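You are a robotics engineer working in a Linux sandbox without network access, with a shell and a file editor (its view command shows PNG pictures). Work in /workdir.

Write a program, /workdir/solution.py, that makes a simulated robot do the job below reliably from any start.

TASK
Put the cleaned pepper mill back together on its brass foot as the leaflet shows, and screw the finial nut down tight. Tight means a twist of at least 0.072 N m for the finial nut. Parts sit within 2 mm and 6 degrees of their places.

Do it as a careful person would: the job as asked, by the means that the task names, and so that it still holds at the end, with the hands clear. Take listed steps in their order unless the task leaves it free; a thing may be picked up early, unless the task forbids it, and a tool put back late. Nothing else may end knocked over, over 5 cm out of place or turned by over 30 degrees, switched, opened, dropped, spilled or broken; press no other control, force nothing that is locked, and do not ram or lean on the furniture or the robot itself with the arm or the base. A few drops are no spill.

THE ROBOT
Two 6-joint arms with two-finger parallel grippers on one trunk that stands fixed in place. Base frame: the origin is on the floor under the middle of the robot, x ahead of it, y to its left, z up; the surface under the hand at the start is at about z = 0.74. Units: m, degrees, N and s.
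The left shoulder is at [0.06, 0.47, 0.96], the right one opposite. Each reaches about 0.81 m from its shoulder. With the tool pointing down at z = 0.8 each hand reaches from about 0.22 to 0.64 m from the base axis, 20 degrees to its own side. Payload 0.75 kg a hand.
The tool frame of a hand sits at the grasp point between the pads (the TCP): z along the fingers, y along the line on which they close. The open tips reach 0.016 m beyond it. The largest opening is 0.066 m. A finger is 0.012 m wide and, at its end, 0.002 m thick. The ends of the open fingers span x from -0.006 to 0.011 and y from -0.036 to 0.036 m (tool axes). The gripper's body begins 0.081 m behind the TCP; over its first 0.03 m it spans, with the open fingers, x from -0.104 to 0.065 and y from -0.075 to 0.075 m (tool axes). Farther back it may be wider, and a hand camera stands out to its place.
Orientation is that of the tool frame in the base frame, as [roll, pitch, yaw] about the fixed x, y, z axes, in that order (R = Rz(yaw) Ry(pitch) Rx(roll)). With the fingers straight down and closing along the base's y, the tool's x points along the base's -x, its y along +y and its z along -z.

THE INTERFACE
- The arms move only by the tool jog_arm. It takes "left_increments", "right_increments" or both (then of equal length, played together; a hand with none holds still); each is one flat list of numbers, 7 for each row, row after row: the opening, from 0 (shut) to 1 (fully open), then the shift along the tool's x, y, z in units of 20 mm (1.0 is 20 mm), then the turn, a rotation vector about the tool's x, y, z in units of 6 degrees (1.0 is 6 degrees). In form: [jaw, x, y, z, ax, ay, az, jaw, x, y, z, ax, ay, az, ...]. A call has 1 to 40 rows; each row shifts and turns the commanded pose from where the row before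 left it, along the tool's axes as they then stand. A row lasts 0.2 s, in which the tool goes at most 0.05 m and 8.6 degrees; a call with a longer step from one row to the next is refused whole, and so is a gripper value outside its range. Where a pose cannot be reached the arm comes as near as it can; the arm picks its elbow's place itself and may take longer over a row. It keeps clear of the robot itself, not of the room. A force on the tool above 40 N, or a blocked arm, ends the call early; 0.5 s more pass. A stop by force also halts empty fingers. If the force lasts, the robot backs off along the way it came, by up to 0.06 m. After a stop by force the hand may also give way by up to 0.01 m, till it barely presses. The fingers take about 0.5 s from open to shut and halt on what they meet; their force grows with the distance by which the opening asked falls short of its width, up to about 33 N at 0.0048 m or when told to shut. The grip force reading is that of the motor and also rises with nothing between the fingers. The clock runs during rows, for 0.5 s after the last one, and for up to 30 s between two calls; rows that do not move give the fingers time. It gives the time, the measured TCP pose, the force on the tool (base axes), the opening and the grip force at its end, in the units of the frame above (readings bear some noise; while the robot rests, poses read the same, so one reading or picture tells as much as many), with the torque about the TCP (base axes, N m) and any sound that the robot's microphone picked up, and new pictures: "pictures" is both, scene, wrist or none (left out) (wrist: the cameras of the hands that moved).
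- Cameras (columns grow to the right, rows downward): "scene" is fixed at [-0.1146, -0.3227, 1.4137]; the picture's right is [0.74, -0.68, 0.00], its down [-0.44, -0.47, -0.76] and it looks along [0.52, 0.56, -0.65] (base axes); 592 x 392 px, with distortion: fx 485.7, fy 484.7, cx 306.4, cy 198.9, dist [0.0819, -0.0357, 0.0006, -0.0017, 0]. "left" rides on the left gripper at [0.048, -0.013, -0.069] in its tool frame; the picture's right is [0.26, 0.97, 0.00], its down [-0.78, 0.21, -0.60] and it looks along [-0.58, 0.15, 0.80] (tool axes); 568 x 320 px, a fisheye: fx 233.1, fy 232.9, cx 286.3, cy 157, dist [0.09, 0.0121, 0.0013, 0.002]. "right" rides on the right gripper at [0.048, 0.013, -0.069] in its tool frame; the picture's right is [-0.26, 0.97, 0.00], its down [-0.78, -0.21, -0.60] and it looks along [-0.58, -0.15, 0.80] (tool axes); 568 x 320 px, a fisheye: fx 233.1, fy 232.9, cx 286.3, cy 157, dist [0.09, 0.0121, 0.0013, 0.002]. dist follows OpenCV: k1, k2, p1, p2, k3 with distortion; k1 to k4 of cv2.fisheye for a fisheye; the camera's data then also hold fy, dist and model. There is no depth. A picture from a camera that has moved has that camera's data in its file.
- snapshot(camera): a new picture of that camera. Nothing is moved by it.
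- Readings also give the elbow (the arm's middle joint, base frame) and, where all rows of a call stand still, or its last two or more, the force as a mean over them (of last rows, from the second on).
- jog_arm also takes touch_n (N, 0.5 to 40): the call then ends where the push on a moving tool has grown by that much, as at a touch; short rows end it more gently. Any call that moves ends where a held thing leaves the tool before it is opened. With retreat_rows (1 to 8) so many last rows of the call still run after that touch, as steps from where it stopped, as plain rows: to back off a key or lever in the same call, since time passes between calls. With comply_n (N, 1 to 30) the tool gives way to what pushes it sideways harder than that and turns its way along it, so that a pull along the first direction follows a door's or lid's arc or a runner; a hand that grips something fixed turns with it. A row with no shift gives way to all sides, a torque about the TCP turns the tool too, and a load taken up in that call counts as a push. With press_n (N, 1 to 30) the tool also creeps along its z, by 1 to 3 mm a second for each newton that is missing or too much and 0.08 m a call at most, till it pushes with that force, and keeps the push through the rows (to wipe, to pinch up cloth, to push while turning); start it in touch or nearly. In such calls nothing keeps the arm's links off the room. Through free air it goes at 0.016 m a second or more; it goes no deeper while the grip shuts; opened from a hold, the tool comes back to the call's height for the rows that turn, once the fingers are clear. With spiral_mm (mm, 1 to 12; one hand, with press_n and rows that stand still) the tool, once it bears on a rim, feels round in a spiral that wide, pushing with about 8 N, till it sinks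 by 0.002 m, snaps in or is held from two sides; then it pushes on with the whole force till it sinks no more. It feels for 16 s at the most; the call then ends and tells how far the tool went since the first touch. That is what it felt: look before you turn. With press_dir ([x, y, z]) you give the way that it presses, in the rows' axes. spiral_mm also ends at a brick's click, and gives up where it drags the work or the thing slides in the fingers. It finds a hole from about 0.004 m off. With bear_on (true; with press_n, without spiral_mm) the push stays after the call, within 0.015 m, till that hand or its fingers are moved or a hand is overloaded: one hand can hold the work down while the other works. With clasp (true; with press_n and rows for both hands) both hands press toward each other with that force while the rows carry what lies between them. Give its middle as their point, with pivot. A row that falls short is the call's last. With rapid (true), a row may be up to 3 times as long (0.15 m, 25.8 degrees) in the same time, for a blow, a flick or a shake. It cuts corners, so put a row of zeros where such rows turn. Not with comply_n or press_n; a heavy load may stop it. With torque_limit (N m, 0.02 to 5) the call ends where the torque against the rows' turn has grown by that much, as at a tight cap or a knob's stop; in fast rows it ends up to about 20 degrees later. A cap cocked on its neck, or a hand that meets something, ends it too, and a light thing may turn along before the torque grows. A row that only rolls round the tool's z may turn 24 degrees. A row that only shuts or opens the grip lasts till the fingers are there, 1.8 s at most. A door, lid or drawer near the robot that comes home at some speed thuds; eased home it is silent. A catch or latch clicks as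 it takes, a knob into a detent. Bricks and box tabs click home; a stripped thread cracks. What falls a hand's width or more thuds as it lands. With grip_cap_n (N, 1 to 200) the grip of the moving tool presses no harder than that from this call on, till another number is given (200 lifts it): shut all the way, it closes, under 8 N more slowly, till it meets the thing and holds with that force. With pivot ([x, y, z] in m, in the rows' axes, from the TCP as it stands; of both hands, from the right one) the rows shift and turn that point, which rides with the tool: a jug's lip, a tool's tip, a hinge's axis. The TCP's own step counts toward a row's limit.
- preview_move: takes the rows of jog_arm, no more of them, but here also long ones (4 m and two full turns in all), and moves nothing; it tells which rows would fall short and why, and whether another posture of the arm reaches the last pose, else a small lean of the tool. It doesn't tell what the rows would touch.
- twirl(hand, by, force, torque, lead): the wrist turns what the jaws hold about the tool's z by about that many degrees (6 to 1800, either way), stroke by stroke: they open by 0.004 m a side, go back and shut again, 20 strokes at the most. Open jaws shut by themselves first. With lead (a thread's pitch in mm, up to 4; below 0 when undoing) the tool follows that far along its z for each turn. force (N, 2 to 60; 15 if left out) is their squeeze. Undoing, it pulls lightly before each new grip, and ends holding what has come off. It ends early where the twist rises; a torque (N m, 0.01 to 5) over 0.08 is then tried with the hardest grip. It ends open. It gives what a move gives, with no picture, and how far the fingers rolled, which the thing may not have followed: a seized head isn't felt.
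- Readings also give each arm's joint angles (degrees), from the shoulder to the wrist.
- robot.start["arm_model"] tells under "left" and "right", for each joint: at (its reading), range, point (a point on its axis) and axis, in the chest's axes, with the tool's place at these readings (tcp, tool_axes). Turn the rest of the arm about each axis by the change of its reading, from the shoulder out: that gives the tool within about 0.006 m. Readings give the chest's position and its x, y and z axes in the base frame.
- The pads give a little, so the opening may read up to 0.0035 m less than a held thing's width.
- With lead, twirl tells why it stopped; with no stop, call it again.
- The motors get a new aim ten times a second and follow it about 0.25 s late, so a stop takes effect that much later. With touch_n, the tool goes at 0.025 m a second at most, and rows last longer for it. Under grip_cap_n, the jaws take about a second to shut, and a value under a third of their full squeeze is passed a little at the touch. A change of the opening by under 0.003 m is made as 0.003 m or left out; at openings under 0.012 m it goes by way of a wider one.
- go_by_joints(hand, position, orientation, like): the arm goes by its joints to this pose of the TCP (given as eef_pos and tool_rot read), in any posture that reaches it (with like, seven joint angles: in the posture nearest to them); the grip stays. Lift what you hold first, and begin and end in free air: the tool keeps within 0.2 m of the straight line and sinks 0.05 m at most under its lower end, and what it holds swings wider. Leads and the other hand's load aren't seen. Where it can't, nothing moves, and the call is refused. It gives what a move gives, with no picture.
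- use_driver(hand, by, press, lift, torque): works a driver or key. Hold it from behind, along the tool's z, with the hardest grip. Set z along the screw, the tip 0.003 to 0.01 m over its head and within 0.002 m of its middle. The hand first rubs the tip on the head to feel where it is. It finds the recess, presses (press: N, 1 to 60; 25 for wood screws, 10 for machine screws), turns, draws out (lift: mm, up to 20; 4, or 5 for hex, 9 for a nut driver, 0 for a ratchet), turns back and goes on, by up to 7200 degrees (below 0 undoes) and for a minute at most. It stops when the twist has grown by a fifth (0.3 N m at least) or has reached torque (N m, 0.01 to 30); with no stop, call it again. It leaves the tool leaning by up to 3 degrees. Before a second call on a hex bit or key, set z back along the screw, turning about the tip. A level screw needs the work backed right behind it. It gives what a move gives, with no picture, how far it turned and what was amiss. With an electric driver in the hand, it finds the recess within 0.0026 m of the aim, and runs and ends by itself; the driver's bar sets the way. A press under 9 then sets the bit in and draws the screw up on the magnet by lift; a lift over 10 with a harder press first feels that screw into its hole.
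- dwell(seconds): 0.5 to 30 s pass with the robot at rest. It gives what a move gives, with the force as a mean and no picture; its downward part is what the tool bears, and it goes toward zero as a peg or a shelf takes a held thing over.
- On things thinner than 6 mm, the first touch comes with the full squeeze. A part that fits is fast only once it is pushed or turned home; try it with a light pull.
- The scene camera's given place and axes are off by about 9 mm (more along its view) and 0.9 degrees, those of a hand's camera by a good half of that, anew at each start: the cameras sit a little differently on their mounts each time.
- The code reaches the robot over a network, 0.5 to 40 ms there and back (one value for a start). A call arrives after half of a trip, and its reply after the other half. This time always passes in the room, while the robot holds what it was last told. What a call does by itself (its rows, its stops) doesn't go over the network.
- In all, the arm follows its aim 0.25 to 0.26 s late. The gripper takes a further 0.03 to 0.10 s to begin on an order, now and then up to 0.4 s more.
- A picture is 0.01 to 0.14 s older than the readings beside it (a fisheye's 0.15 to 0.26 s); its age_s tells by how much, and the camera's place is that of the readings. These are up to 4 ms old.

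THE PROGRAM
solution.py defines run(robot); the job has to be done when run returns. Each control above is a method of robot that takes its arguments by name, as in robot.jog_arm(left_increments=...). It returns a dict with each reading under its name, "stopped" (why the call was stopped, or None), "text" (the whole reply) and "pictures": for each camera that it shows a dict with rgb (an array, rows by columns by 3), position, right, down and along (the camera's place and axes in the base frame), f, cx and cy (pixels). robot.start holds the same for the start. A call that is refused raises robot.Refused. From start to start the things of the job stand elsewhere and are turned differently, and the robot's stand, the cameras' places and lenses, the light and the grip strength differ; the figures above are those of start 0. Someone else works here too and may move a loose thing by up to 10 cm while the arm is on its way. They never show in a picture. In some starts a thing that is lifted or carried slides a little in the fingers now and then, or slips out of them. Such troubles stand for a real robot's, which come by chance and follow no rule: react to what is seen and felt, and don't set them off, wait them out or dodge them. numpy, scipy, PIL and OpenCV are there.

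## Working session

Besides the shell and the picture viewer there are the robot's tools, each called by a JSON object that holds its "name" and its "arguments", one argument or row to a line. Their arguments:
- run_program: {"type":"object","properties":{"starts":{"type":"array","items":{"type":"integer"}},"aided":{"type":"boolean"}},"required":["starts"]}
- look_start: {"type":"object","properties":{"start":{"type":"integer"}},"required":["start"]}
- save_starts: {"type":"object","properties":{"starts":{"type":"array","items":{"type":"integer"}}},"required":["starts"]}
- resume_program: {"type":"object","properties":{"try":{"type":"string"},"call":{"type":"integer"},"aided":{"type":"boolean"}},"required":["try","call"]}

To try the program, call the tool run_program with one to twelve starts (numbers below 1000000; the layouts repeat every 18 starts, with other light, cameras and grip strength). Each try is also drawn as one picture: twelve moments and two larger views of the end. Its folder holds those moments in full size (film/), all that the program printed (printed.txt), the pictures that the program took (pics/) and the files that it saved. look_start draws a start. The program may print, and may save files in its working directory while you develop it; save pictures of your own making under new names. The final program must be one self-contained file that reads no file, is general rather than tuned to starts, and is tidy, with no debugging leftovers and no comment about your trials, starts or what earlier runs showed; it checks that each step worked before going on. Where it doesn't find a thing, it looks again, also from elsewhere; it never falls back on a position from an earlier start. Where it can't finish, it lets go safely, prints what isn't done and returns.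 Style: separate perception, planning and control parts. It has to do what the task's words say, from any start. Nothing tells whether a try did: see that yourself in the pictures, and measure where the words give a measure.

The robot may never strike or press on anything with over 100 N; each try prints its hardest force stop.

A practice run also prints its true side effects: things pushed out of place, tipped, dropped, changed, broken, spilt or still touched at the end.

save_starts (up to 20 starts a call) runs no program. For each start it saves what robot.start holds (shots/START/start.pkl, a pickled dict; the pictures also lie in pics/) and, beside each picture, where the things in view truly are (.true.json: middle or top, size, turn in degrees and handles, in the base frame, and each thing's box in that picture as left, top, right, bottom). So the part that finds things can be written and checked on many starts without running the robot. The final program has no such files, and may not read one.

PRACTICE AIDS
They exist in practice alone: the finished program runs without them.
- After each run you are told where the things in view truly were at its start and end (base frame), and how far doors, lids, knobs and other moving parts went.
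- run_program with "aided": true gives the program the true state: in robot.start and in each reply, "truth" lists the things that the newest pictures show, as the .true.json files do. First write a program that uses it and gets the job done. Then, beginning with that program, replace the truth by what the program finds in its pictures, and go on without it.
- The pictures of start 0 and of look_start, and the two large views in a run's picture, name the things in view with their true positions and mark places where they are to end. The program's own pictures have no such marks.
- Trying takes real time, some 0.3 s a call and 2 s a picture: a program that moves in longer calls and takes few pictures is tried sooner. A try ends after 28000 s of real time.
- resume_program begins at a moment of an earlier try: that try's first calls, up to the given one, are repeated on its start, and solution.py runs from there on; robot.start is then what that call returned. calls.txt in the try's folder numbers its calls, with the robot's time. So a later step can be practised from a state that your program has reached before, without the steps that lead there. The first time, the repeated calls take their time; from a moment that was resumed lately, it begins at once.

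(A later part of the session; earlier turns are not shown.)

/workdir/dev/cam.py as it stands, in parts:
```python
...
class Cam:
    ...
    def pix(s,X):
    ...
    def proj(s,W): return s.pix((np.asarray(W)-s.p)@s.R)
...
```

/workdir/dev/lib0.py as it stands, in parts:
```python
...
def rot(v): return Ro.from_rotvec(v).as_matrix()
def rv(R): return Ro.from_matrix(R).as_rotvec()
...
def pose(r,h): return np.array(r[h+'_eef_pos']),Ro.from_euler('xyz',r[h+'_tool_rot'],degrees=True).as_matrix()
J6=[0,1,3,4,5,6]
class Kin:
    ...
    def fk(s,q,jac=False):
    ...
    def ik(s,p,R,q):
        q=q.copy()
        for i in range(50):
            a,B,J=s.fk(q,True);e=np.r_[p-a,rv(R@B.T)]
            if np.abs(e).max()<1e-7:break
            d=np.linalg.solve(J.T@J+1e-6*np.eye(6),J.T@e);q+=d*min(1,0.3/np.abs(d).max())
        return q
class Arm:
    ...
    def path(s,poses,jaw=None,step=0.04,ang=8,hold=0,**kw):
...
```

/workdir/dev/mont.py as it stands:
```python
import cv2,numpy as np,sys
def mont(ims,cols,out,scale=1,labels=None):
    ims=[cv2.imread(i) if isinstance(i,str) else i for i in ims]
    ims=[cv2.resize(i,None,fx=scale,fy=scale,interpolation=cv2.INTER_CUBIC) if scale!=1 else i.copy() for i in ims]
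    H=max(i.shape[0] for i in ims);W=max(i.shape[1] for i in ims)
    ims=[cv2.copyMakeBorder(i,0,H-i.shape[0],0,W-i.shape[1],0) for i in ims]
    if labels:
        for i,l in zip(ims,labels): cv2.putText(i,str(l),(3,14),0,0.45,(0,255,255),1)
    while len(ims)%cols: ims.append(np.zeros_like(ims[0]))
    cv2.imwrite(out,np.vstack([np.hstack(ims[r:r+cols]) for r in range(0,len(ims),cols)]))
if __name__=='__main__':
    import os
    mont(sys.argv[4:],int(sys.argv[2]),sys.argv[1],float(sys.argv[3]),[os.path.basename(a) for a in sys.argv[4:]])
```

View /workdir/v/a.png

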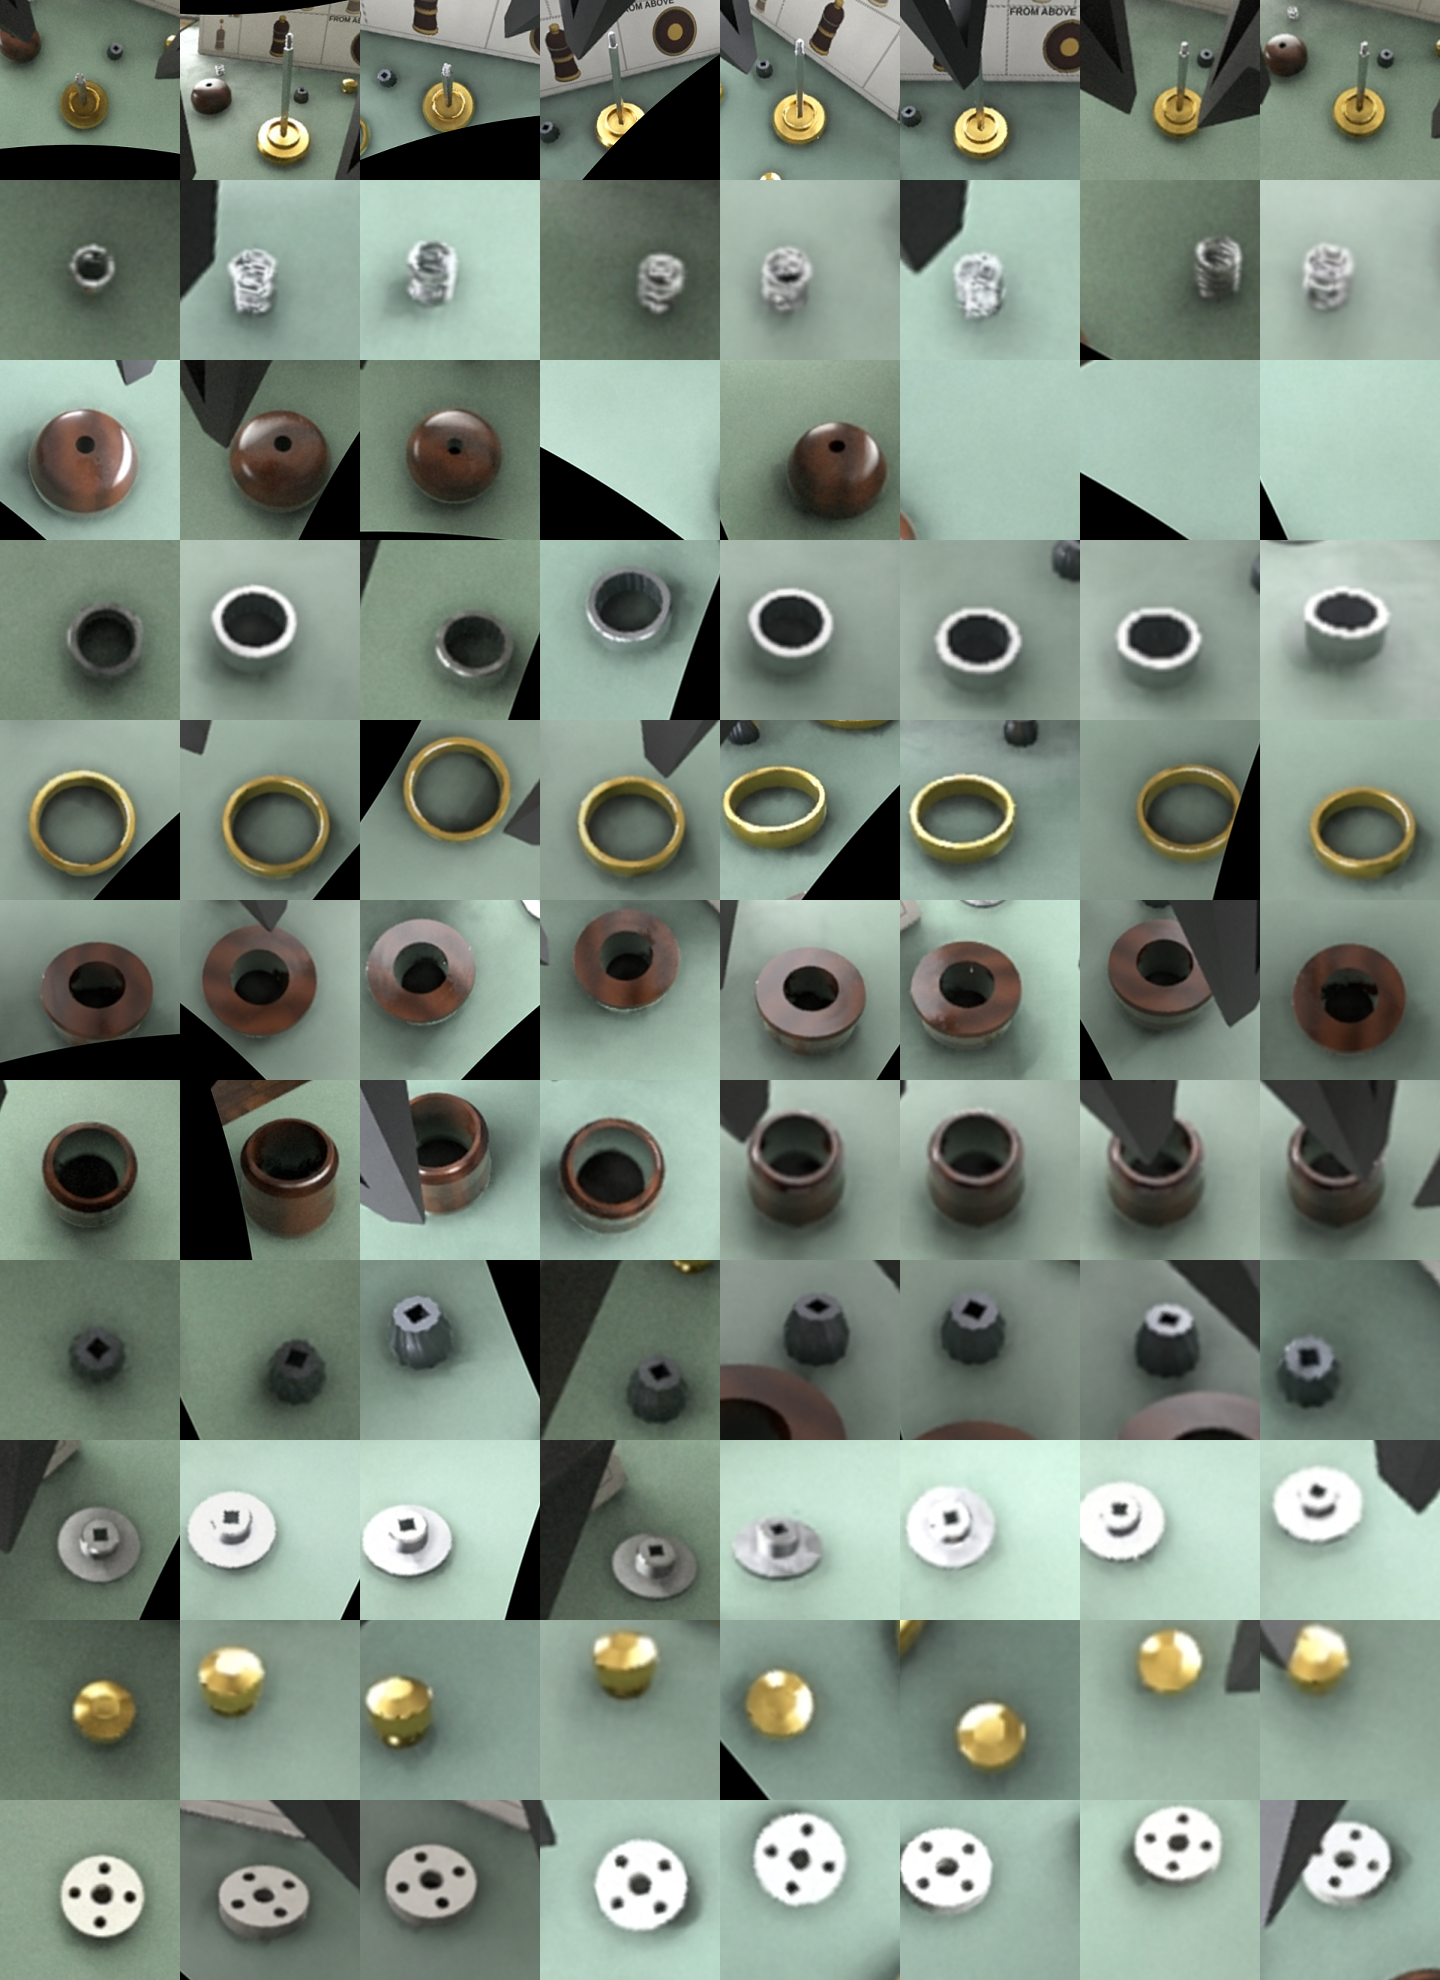

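```bash
cd /workdir && cat > dev/t3.py <<'EOF'
import sys;sys.path.insert(0,'/workdir/dev')
from cam import *
from mont import mont
out=[]
for f in ['shots/0/pics/000_right.png','shots/5/pics/000_left.png','shots/8/pics/000_left.png','shots/16/pics/000_left.png','runs/002_start0/pics/060_left.png','shots/13/pics/000_left.png']:
    im=cv2.imread(f);L=np.log(cv2.GaussianBlur(im.astype(np.float32),(0,0),0.8)+12)
    gr=L[...,1]-L[...,2];gb=L[...,1]-L[...,0]
    green=L[...,1]-0.5*(L[...,0]+L[...,2])
    cm=lambda x:cv2.applyColorMap(np.clip(128+x*400,0,255).astype(np.uint8),cv2.COLORMAP_TURBO)
    out+=[im,cm(gr),cm(gb)]
mont(out,3,'v/a.png')
EOF
python3 dev/t3.py
```

```text
(no output)
```

View /workdir/v/a.png

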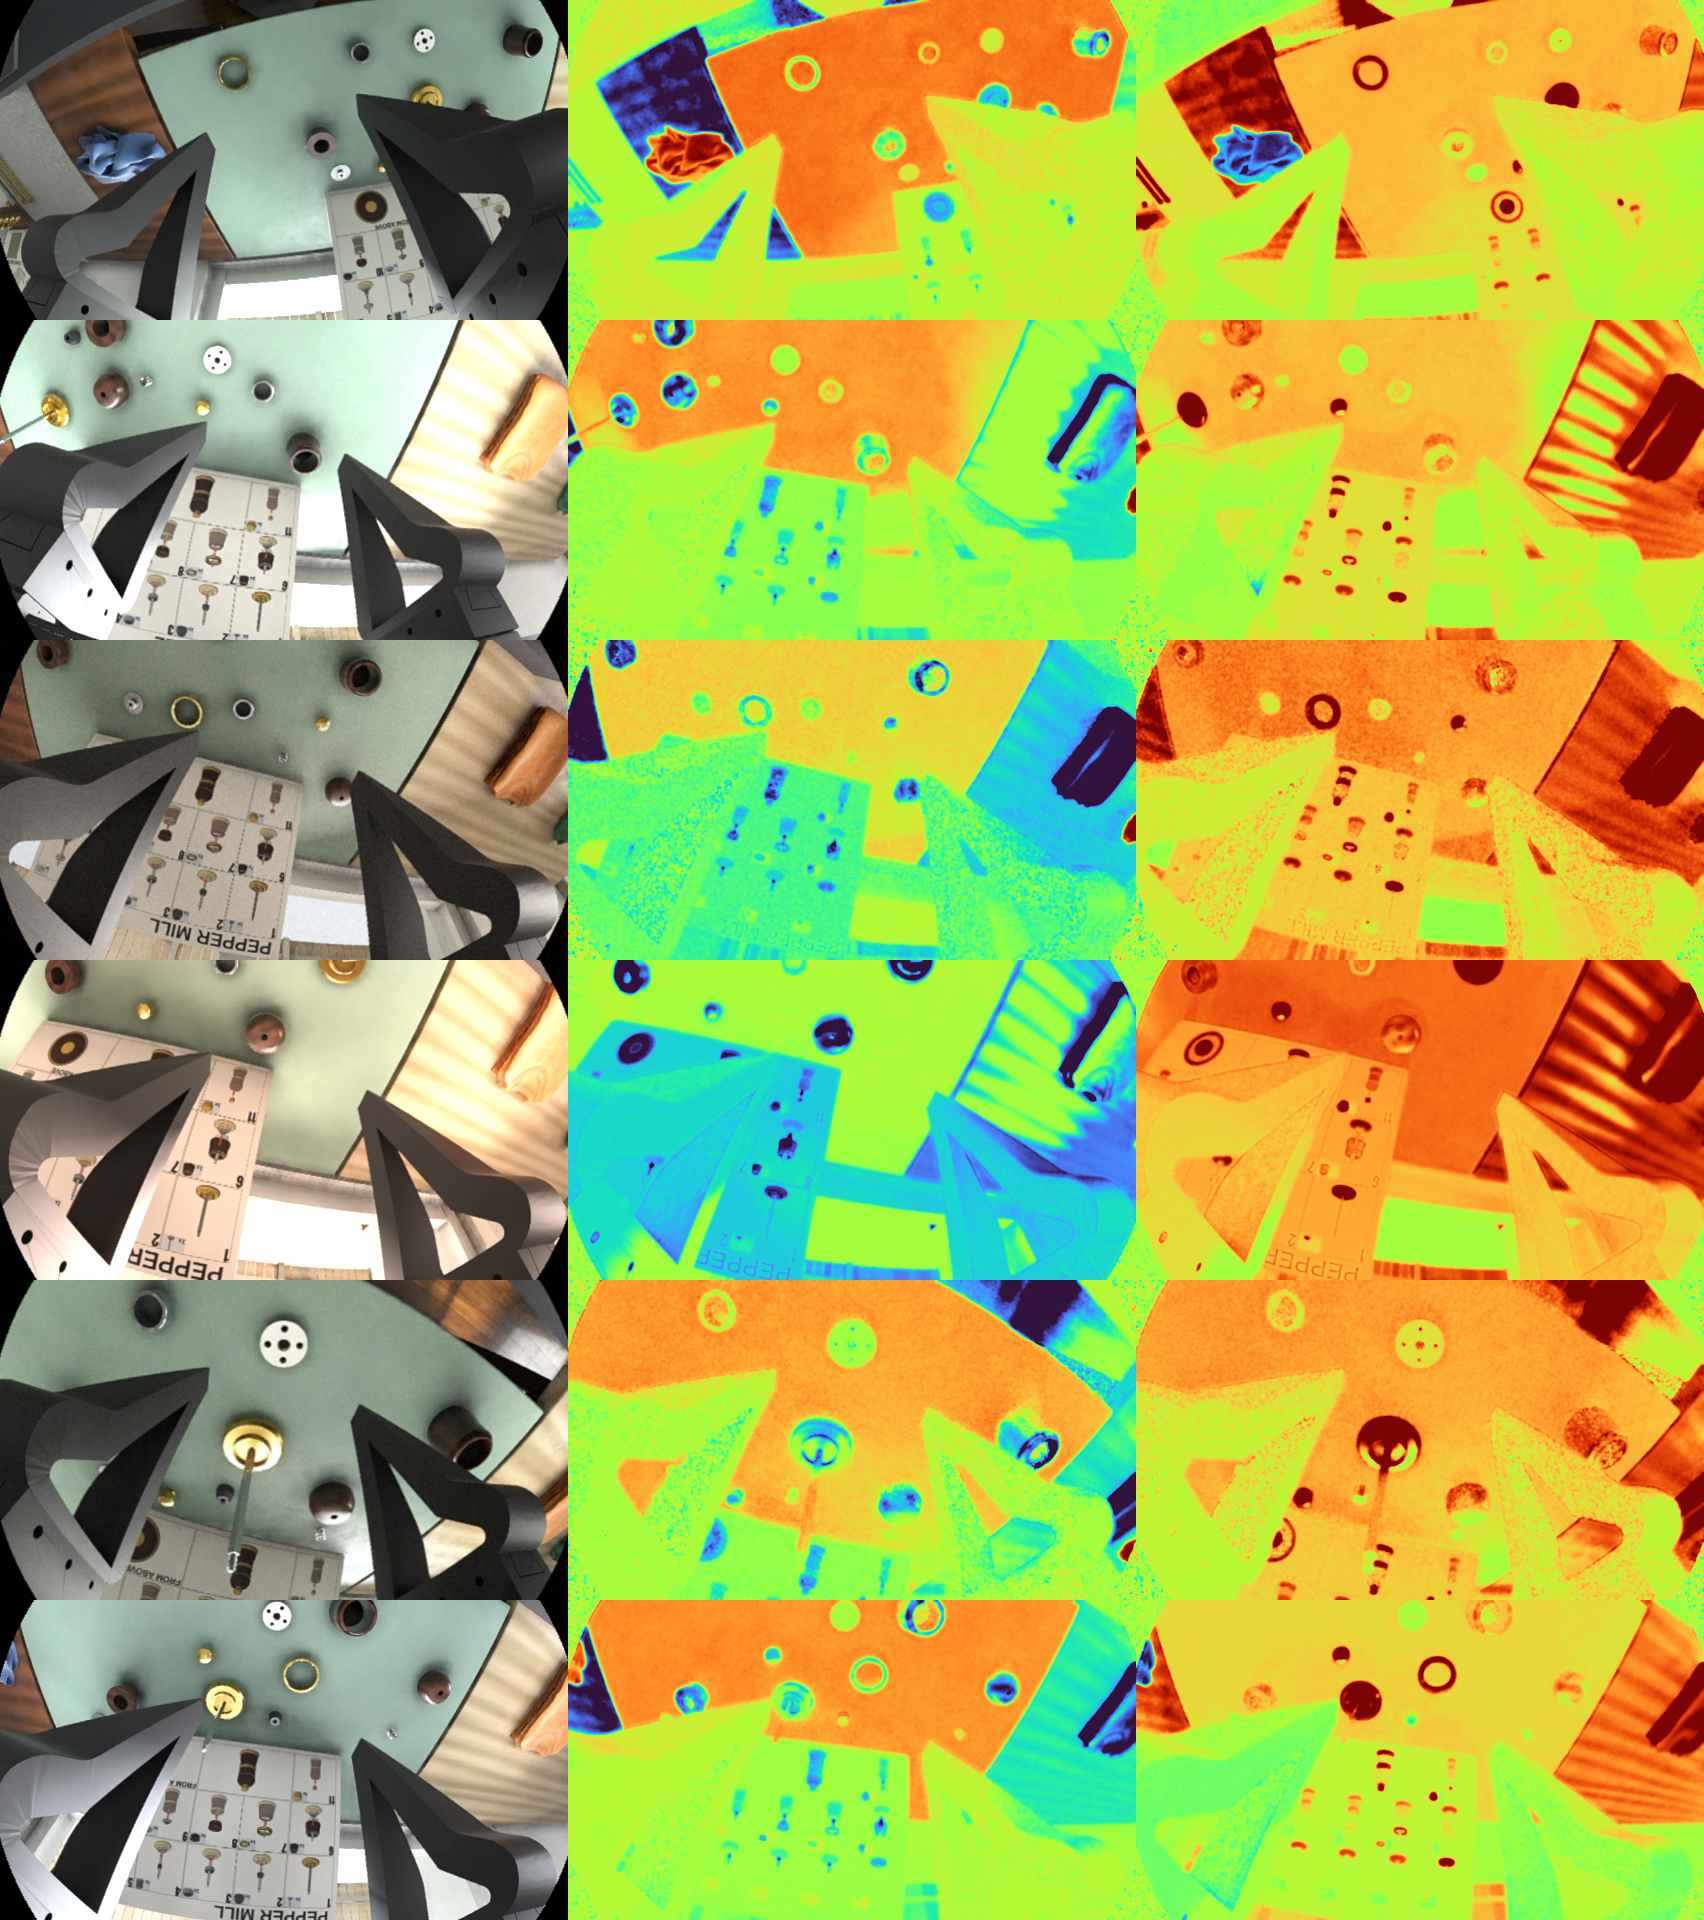

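```bash
cd /workdir && cat > dev/t4.py <<'EOF'
import sys;sys.path.insert(0,'/workdir/dev')
from cam import *
from mont import mont
from scipy.optimize import least_squares
from scipy import ndimage as ni
import json
PROF={'cone burr':[(11.5,0),(11.5,4),(7.5,17)],'ring burr':[(16,0),(16,14)],'spring':[(7,0),(7,16)],'shaft guide':[(18.5,0),(18.5,8)],
'brass band':[(27,1),(27,11)],'short barrel':[(23,0),(25,6),(28,29)],'drive plate':[(19.5,0),(19.5,2.5),(8,12)],
'finial nut':[(8,0),(11,12),(10.5,15),(4.5,20)],'mill foot':[(32,0),(32,6),(19,13)],'tall barrel':[(29,0),(26,42),(23,48)]}
th=np.linspace(0,2*np.pi,36,endpoint=False)
def sil(c,n,xy):
    P=np.concatenate([np.c_[xy[0]+r/1e3*np.cos(th),xy[1]+r/1e3*np.sin(th),0*th+0.74+z/1e3] for r,z in PROF[n]])
    h=cv2.convexHull(c.proj(P).astype(np.float32));m=cv2.moments(h)
    return np.array([m['m10'],m['m01']])/m['m00'],m['m00']
def blobs(rgb):
    L=np.log(cv2.GaussianBlur(rgb.astype(np.float32),(0,0),0.7)+10)
    gr=L[...,1]-L[...,0];gb=L[...,1]-L[...,2]
    ok=(rgb[...,1]>70)&(rgb.max(2)<250)
    g=gr+0.5*gb
    top=ok&(g>np.percentile(g[ok],70));m=np.array([np.median(gr[top]),np.median(gb[top])])
    d=np.hypot(gr-m[0],gb-m[1])
    Y=L[...,1];bg=cv2.medianBlur((Y*40).astype(np.uint8),61)/40
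    fg=((d>0.085)|(Y<bg-0.6)|(Y>bg+0.25)).astype(np.uint8)
    fg=cv2.morphologyEx(fg,cv2.MORPH_CLOSE,np.ones((3,3)))
    out=[]
    cs,_=cv2.findContours(fg,cv2.RETR_LIST,cv2.CHAIN_APPROX_NONE)
    for k in cs:
        if cv2.contourArea(k,True)>0: continue
        h=cv2.convexHull(k);m=cv2.moments(h)
        if 40<m['m00']<12000 and k[:,0,1].min()>1 and cv2.contourArea(k)>0.8*m['m00']: out.append((m['m10']/m['m00'],m['m01']/m['m00'],m['m00']+len(k)/2))
    return np.array(out).reshape(-1,3)
data={}
for s in (9,13):
  log=pickle.load(open(f'runs/004_start{s}/log.pkl','rb'))
  T={t['name']:np.array(t['centre'][:2]) for t in log[0]['truth']}
  for h in ('left','right'):
    K=Kin(log[0],h);obs=[]
    for r in log:
        if r.get('tag')!='cal' or h not in r['pictures']: continue
        c=Cam(r['pictures'][h]);B=blobs(c.rgb);q=K.ik(*pose(r['last'],h),np.radians(r['last'][h+'_joint angles'])[J6])
        O=[]
        for n in PROF:
            if ((np.r_[T[n],0.75]-c.p)@c.R)[2]<0.05 or not len(B): continue
            uv,a=sil(c,n,T[n]);d=np.linalg.norm(B[:,:2]-uv,axis=1);i=d.argmin()
            if d[i]<28 and 0.7<B[i,2]/a<1.35:
                W=np.r_[T[n],0.74+PROF[n][-1][1]/2e3]
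                O.append((W,B[i,:2]+c.proj(W)-uv,n))
        if len(O)>=2: obs.append((c,q,pose(r['last'],h),O))
    data[s,h]=(K,obs);print(s,h,len(obs),sum(len(o[3]) for o in obs))
pickle.dump(data,open('v/cal.pkl','wb'))
EOF
python3 dev/t4.py
cat > dev/t5.py <<'EOF'
import sys;sys.path.insert(0,'/workdir/dev')
from cam import *
from scipy.optimize import least_squares
data=pickle.load(open('v/cal.pkl','rb'))
for key,(K,obs) in data.items():
    print(key)
    def campose(x,o,mode):
        c,q,(p,R),O=o
        p0,R0,J=K.fk(q,True)
        Rc=R.T@c.R;pc=R.T@(c.p-p)
        dq=x[:6].copy()
        if 'g' in mode:
            # gravity torque proxies
            pw=p0-0.1*R0[:,2]
            Jw=np.cross(J[3:].T,pw-p0)+J[:3].T
            dq=dq+x[12:18]*(-Jw[:,2])/0.4
        if 'j' not in mode: dq=dq*0
        p1,R1=K.fk(q+dq)
        R1=R1@R0.T@R;p1=p1-p0+p
        if 'b' in mode: R1=rot(x[18:21])@R1;p1=p1+x[21:24]
        return p1+R1@(pc+x[6:9]),R1@rot(x[9:12])@Rc
    for mode in ('','j','jg','jgb'):
        def f(x):
            out=[]
            for o in obs:
                p,R=campose(x,o,mode);W=np.array([a[0] for a in o[3]]);uv=np.array([a[1] for a in o[3]])
                out.append((o[0].pix((W-p)@R)-uv).ravel())
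            return np.concatenate(out+[x[:6]/0.05,x[6:9]/0.005,x[9:12]/0.01,x[12:18]/0.05,x[18:21]/0.02,x[21:24]/0.005])
        o=least_squares(f,np.zeros(24),loss='soft_l1',f_scale=0.7,x_scale=0.01);x=o.x
        print('  ',mode,'med %.2f p90 %.2f'%(np.median(np.abs(o.fun[:-24])),np.percentile(np.abs(o.fun[:-24]),90)),'dq',np.degrees(x[:6]).round(1),'cam',(x[6:9]*1e3).round(1),np.degrees(x[9:12]).round(1),'g',np.degrees(x[12:18]).round(1),'b',np.degrees(x[18:21]).round(1),(x[21:]*1e3).round(1))
EOF
python3 dev/t5.py
```

```text
9 left 30 116
9 right 21 93
13 left 25 80
13 right 25 79
(9, 'left')
    med 1.48 p90 4.40 dq [0. 0. 0. 0. 0. 0.] cam [ 0.1 -1.5 -4.3] [1.1 0.  2.1] g [0. 0. 0. 0. 0. 0.] b [0. 0. 0.] [0. 0. 0.]
   j med 0.35 p90 1.40 dq [ 0.  -1.2  1.3  1.3 -2.  -1.4] cam [ 1.8 -0.1 -1.7] [-0.6 -0.4  0.1] g [0. 0. 0. 0. 0. 0.] b [0. 0. 0.] [0. 0. 0.]
   jg med 0.28 p90 1.25 dq [ 0.  -1.2  0.8  1.4 -1.4 -1.4] cam [ 0.2  0.8 -1.6] [-0.5 -0.2  0. ] g [-0.  -0.   0.5 -3.   3.1  0. ] b [0. 0. 0.] [0. 0. 0.]
   jgb med 0.28 p90 1.25 dq [ 0.  -0.2  0.3  1.2 -1.6 -1.9] cam [ 0.   0.9 -2. ] [-0.5 -0.2  0. ] g [ 0.  -0.4  0.8 -0.7  2.2  0. ] b [-0.  -0.1  0.4] [-1.9  0.2  3. ]
(9, 'right')
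    med 2.51 p90 8.18 dq [0. 0. 0. 0. 0. 0.] cam [-5.6 -0.3  2. ] [ 2.2 -0.2  0. ] g [0. 0. 0. 0. 0. 0.] b [0. 0. 0.] [0. 0. 0.]
   j med 0.37 p90 1.09 dq [ 1.   0.4 -0.3 -3.2  0.3  1. ] cam [-1.6  0.3  1.2] [0.3 0.2 0. ] g [0. 0. 0. 0. 0. 0.] b [0. 0. 0.] [0. 0. 0.]
   jg med 0.35 p90 1.05 dq [ 1.   1.6 -0.7 -3.2  0.6  1. ] cam [-0.8 -0.2 -0.6] [0.3 0.  0. ] g [-0.  -0.5 -0.2 -0.9 -0.3  0. ] b [0. 0. 0.] [0. 0. 0.]
   jgb med 0.31 p90 1.03 dq [ 0.9  1.4 -0.6 -2.9  0.4  1.3] cam [-0.7 -0.4  0.8] [ 0.2 -0.   0. ] g [ 0.  -0.4  0.2 -0.7  0.5  0. ] b [-0.4 -0.4  0.5] [0.9 0.8 2.6]
(13, 'left')
    med 2.39 p90 8.68 dq [0. 0. 0. 0. 0. 0.] cam [0.7 7.2 9.9] [-0.9 -2.   4.8] g [0. 0. 0. 0. 0. 0.] b [0. 0. 0.] [0. 0. 0.]
   j med 0.41 p90 1.22 dq [ 1.3 -0.3  0.9 -2.9 -2.1 -2.8] cam [1.7 2.4 3.8] [ 0.4 -0.3  0. ] g [0. 0. 0. 0. 0. 0.] b [0. 0. 0.] [0. 0. 0.]
   jg med 0.39 p90 1.08 dq [ 1.3 -0.5  1.1 -2.9 -2.4 -2.8] cam [1.3 2.3 2.8] [ 0.3 -0.3  0. ] g [-0.   0.1  0.2 -1.7 -1.6 -0. ] b [0. 0. 0.] [0. 0. 0.]
   jgb med 0.34 p90 0.90 dq [ 1.   0.5  0.3 -2.9 -2.4 -3. ] cam [0.9 3.2 3.5] [ 0.5 -0.2  0. ] g [-0.  -0.2  0.8 -0.7 -1.2 -0. ] b [ 0.  -0.4  0.1] [-3.3 -1.3  3.5]
(13, 'right')
    med 3.47 p90 9.91 dq [0. 0. 0. 0. 0. 0.] cam [11.2  3.9  1.8] [2.  1.2 1.9] g [0. 0. 0. 0. 0. 0.] b [0. 0. 0.] [0. 0. 0.]
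   j med 0.80 p90 2.16 dq [-1.2  0.3 -0.4  1.3  3.4 -0.5] cam [ 0.8  1.4 -2. ] [ 0.1 -0.2 -0. ] g [0. 0. 0. 0. 0. 0.] b [0. 0. 0.] [0. 0. 0.]
   jg med 0.68 p90 1.94 dq [-1.2  2.  -1.6  1.2  4.1 -0.5] cam [ 2.   0.4 -1. ] [-0.1 -0.4 -0. ] g [-0.  -1.   0.5  2.1  0.6 -0. ] b [0. 0. 0.] [0. 0. 0.]
   jgb med 0.34 p90 1.40 dq [-0.4  0.7 -0.4  1.7  3.9  0.3] cam [ 3.5  1.9 -0.6] [ 0.  -0.5  0. ] g [ 0.  -0.4  0.   1.3  0.7 -0. ] b [ 0.1 -0.2  0.2] [10.7 -4.1 -0.2]
```

```bash
cd /workdir && cat > dev/t6.py <<'EOF'
import sys;sys.path.insert(0,'/workdir/dev')
from cam import *
from mont import mont
log=pickle.load(open('runs/004_start13/log.pkl','rb'))
out=[]
for r in log:
    if r.get('tag')=='jaw' and 'left' in r['pictures'] and len(out)<3:
        c=Cam(r['pictures']['left']);p,R=pose(r['last'],'left');g=r['last']['left_finger_gap']
        im=(255*(c.rgb[...,::-1]/255.)**0.6).astype(np.uint8)
        S=3;im=cv2.resize(im,None,fx=S,fy=S,interpolation=cv2.INTER_CUBIC)
        for sg in (-1,1):
            for x in (-0.006,0.006):
              for z in (0.016,0.0):
                uv=(c.proj(p+R@[x,sg*g/2,z])+.5)*S-.5;cv2.circle(im,tuple(int(a) for a in uv),3,(0,0,255) if z else (255,0,0),-1)
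        out.append(im[50*S:250*S,100*S:470*S])
mont(out,1,'v/a.png')
EOF
python3 dev/t6.py
```

```text
(no output)
```

View /workdir/v/a.png

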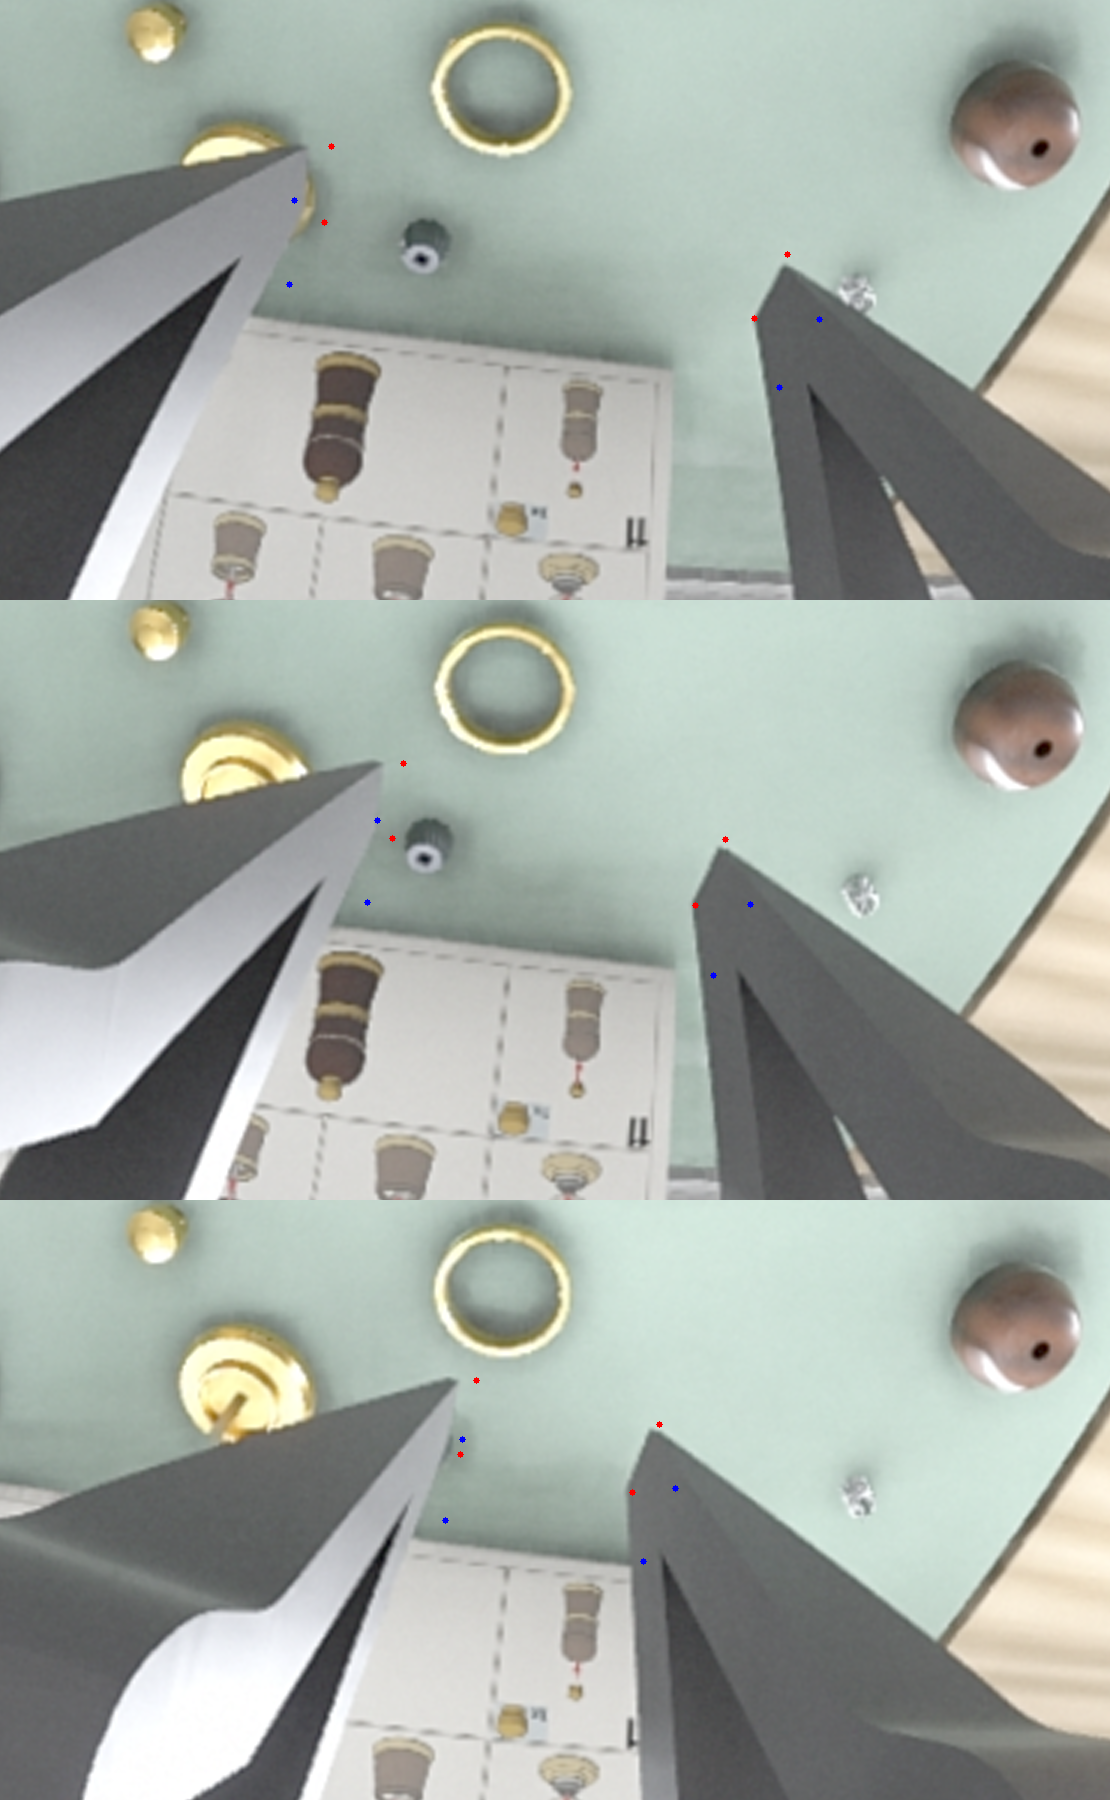

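```bash
cd /workdir && cat > dev/t7.py <<'EOF'
import sys;sys.path.insert(0,'/workdir/dev')
from cam import *
from mont import mont
from scipy.optimize import least_squares
from scipy import ndimage as ni
sets={}
for s in range(18):
    st=pickle.load(open(f'shots/{s}/start.pkl','rb'))
    for h in ('left','right'): sets[s,h]=[(st['pictures'][h],st[h+'_finger_gap'],pose(st,h))]
for s in (9,13):
    for r in pickle.load(open(f'runs/004_start{s}/log.pkl','rb')):
        if r.get('tag')=='jaw':
            h=list(r['pictures'])[0]
            if r['last'][h+'_finger_gap']>0.02: sets[s,h].append((r['pictures'][h],r['last'][h+'_finger_gap'],pose(r['last'],h)))
NOM={}
for h in ('left','right'):
    P=[];Rs=[]
    for (s,hh),l in sets.items():
        if hh==h:
            for pic,g,(p,R) in l: c=Cam(pic);P.append(R.T@(c.p-p));Rs.append(R.T@c.R)
    NOM[h]=(np.mean(P,0),Ro.from_matrix(Rs).mean().as_matrix());print(h,NOM[h][0]*1e3,np.std(P,0)*1e3,np.degrees(np.std([rv(R@NOM[h][1].T) for R in Rs],0)))
# model: far tip corner A, near tip corner B, outer line C->D, far edge end E
m0=np.array([-5.5,16,4.5, 4.5,0.5,16, 10,14, -10,0.])
def segs(m):
    xa,z,xb,cx,cy,cz,dx,dy,ex,ey=m
    A=[xa,0,z];B=[xb,0,z];C=[cx,cy,z];D=[dx,dy,-14];E=[ex,ey,-34]
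    return [(A,B,0.15,0.85,6),(C,D,0.08,1,14),(A,E,0.06,1,18)]
def pts(m,g):
    P=[];Tn=[]
    for sg in (-1,1):
        for a,b,t0,t1,n in segs(m):
            a=np.array(a,float);b=np.array(b,float);t=np.linspace(t0,t1,n)[:,None]
            X=(a+t*(b-a))/1e3;X[:,1]+=g/2;X[:,1]*=sg;d=(b-a)*[1,sg,1]
            P.append(X);Tn.append(np.tile(d/np.linalg.norm(d),(n,1)))
    return np.concatenate(P),np.concatenate(Tn)
def proj(c,h,x,P): return c.pix((P-NOM[h][0]-x[:3])@(rot(x[3:])@NOM[h][1]))
def normals(c,h,x,P,T):
    u=proj(c,h,x,P);t=proj(c,h,x,P+T*1e-4)-u;t/=np.linalg.norm(t,axis=1)[:,None];return u,np.c_[-t[:,1],t[:,0]]
def samp(im,uv): return cv2.remap(im,uv[...,0].astype(np.float32),uv[...,1].astype(np.float32),cv2.INTER_LINEAR)
D={}
for k,l in sets.items():
    D[k]=[]
    for pic,g,_ in l:
        c=Cam(pic);im=cv2.GaussianBlur(c.rgb.astype(np.float32),(0,0),0.7);D[k].append((c,g,im))
def edges(im,u,n,w):
    t=np.arange(-w-1,w+1.01,0.25);S=samp(im,u[:,None]+t[None,:,None]*n[:,None])
    G=np.linalg.norm(S[:,4:]-S[:,:-4],axis=2);t=t[2:-2]
    i=G[:,1:-1].argmax(1)+1;r=np.arange(len(u));a,b,c=G[r,i-1],G[r,i],G[r,i+1]
    d=t[i]+0.25*np.clip(0.5*(a-c)/np.minimum(a-2*b+c,-1e-6),-1,1)
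    return d,b
X={k:np.zeros(6) for k in D};m=m0.copy()
def coarse(k,m):
    best=[];gr=np.arange(-9,9.1,0.75)/1e3
    G=np.stack(np.meshgrid(gr,gr,np.arange(-10,10.1,1.5)/1e3,indexing='ij'),-1).reshape(-1,3);sc=0
    for c,g,im in D[k]:
        P,T=pts(m,g);u,n=normals(c,k[1],np.zeros(6),P,T)
        U=c.pix((P[None]-NOM[k[1]][0]-G[:,None])@NOM[k[1]][1]);L=np.log(im+20)
        sc=sc+np.minimum(np.linalg.norm(samp(L,U+1.5*n)-samp(L,U-1.5*n),axis=2),0.6).mean(1)
    return np.r_[G[sc.argmax()],0,0,0]
def fit(keys,m,ws,free=True):
  for w in ws:
    E={k:[] for k in keys}
    for k in keys:
        for c,g,im in D[k]:
            P,T=pts(m,g);u,n=normals(c,k[1],X[k],P,T);d,s=edges(im,u,n,w);E[k].append((u+d[:,None]*n,n,np.clip(s/25,0,1)))
    def f(v):
        out=[]
        for i,k in enumerate(keys):
            x=v[10+6*i:16+6*i]
            for (c,g,im),(e,n,wt) in zip(D[k],E[k]): out.append(((proj(c,k[1],x,pts(v[:10],g)[0])-e)*n).sum(1)*wt)
            out.append(0.3*x/[.003,.003,.003,.005,.005,.005])
        return np.concatenate(out+[(v[:10]-m0)*0.01])
    o=least_squares(f,np.concatenate([m]+[X[k] for k in keys]),loss='soft_l1',f_scale=0.3,x_scale='jac',max_nfev=12)
    m=o.x[:10]
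    for i,k in enumerate(keys): X[k]=o.x[10+6*i:16+6*i]
    print(w,m,np.median(np.abs(o.fun)),np.percentile(np.abs(o.fun),90),flush=True)
  return m
k4=[k for k in D if len(D[k])>1]
m=np.array(eval(sys.argv[1])) if len(sys.argv)>1 else m
for k in k4: X[k]=coarse(k,m)
m=fit(k4,m,[8,5,3,2,2])
for k in D:
    if k not in k4: X[k]=coarse(k,m)
m=fit(list(D),m,[4,2,2])
A=np.array(list(X.values()));print('mean',A.mean(0)*1e3,'std',A.std(0)*1e3)
for k in k4: print(k,X[k][:3]*1e3,np.degrees(X[k][3:]))
out=[]
for k in list(D)[:36:3]:
    c,g,im=D[k][0];im=cv2.resize(c.rgb[...,::-1],None,fx=2,fy=2,interpolation=cv2.INTER_CUBIC)
    for u in proj(c,k[1],X[k],pts(m,g)[0]): cv2.circle(im,tuple(int(a) for a in (u*2+.5)*16),16,(0,0,255),-1,16,4)
    out.append(im[120:520,220:900])
mont(out,3,'v/a.png')
pickle.dump((m,X,NOM),open('v/finger.pkl','wb'))
EOF
time python3 dev/t7.py
```

```text
left [ 47.674 -12.573 -69.712] [0.278 0.226 0.163] [0.057 0.043 0.053]
right [ 47.558  12.645 -69.276] [0.26  0.294 0.148] [0.059 0.041 0.048]
8 [ -3.483   9.694   4.306   6.408   1.173  16.     11.024  11.787 -17.7     3.733] 0.3156020938383397 4.323736343460574
5 [ -3.497   9.257   7.314   6.576   1.236  16.     10.95   11.908 -19.512   4.42 ] 0.23445201144346783 2.3402898609674567
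3 [ -3.087  14.527   4.258   6.921   1.169  16.     12.095  14.916 -21.473   5.144] 0.22255071572874763 1.7962021982575365
2 [ -1.898  19.487   7.05    7.954   1.524  16.     14.284  16.852 -22.16    5.597] 0.1874255428210577 1.5012137985535483
2 [ -2.092  16.612   6.241   7.76    1.562  16.     13.622  15.448 -21.015   5.212] 0.204430109510227 1.532287582340798
4 [ -2.208  16.687  10.008   7.704   1.726  16.     13.639  15.585 -20.873   5.153] 0.20333752134311345 1.1127992838222227
2 [  0.153  14.612  12.13   10.03    1.827  16.     15.747  14.413 -17.674   4.947] 0.1719297841269365 0.8103190728939664
2 [ -0.204  14.892  11.947   9.69    1.796  16.     15.373  14.744 -18.168   4.989] 0.16900392045446938 0.7432475354529124
mean [ 0.288  0.463 -0.186 -2.624 -0.284 -0.622] std [3.172 3.082 5.026 6.851 4.548 6.538]
(9, 'left') [ 3.039 -1.789 -6.359] [-0.737 -0.306 -0.441]
(9, 'right') [ 0.821 -0.531 -1.06 ] [ 0.268  0.067 -0.248]
(13, 'left') [ 0.057  5.141 10.747] [-0.676 -0.042  0.306]
(13, 'right') [ 5.59   3.019 -2.928] [ 0.402 -0.479  0.089]
real	0m45.237s
user	0m53.407s
sys	0m0.432s
```

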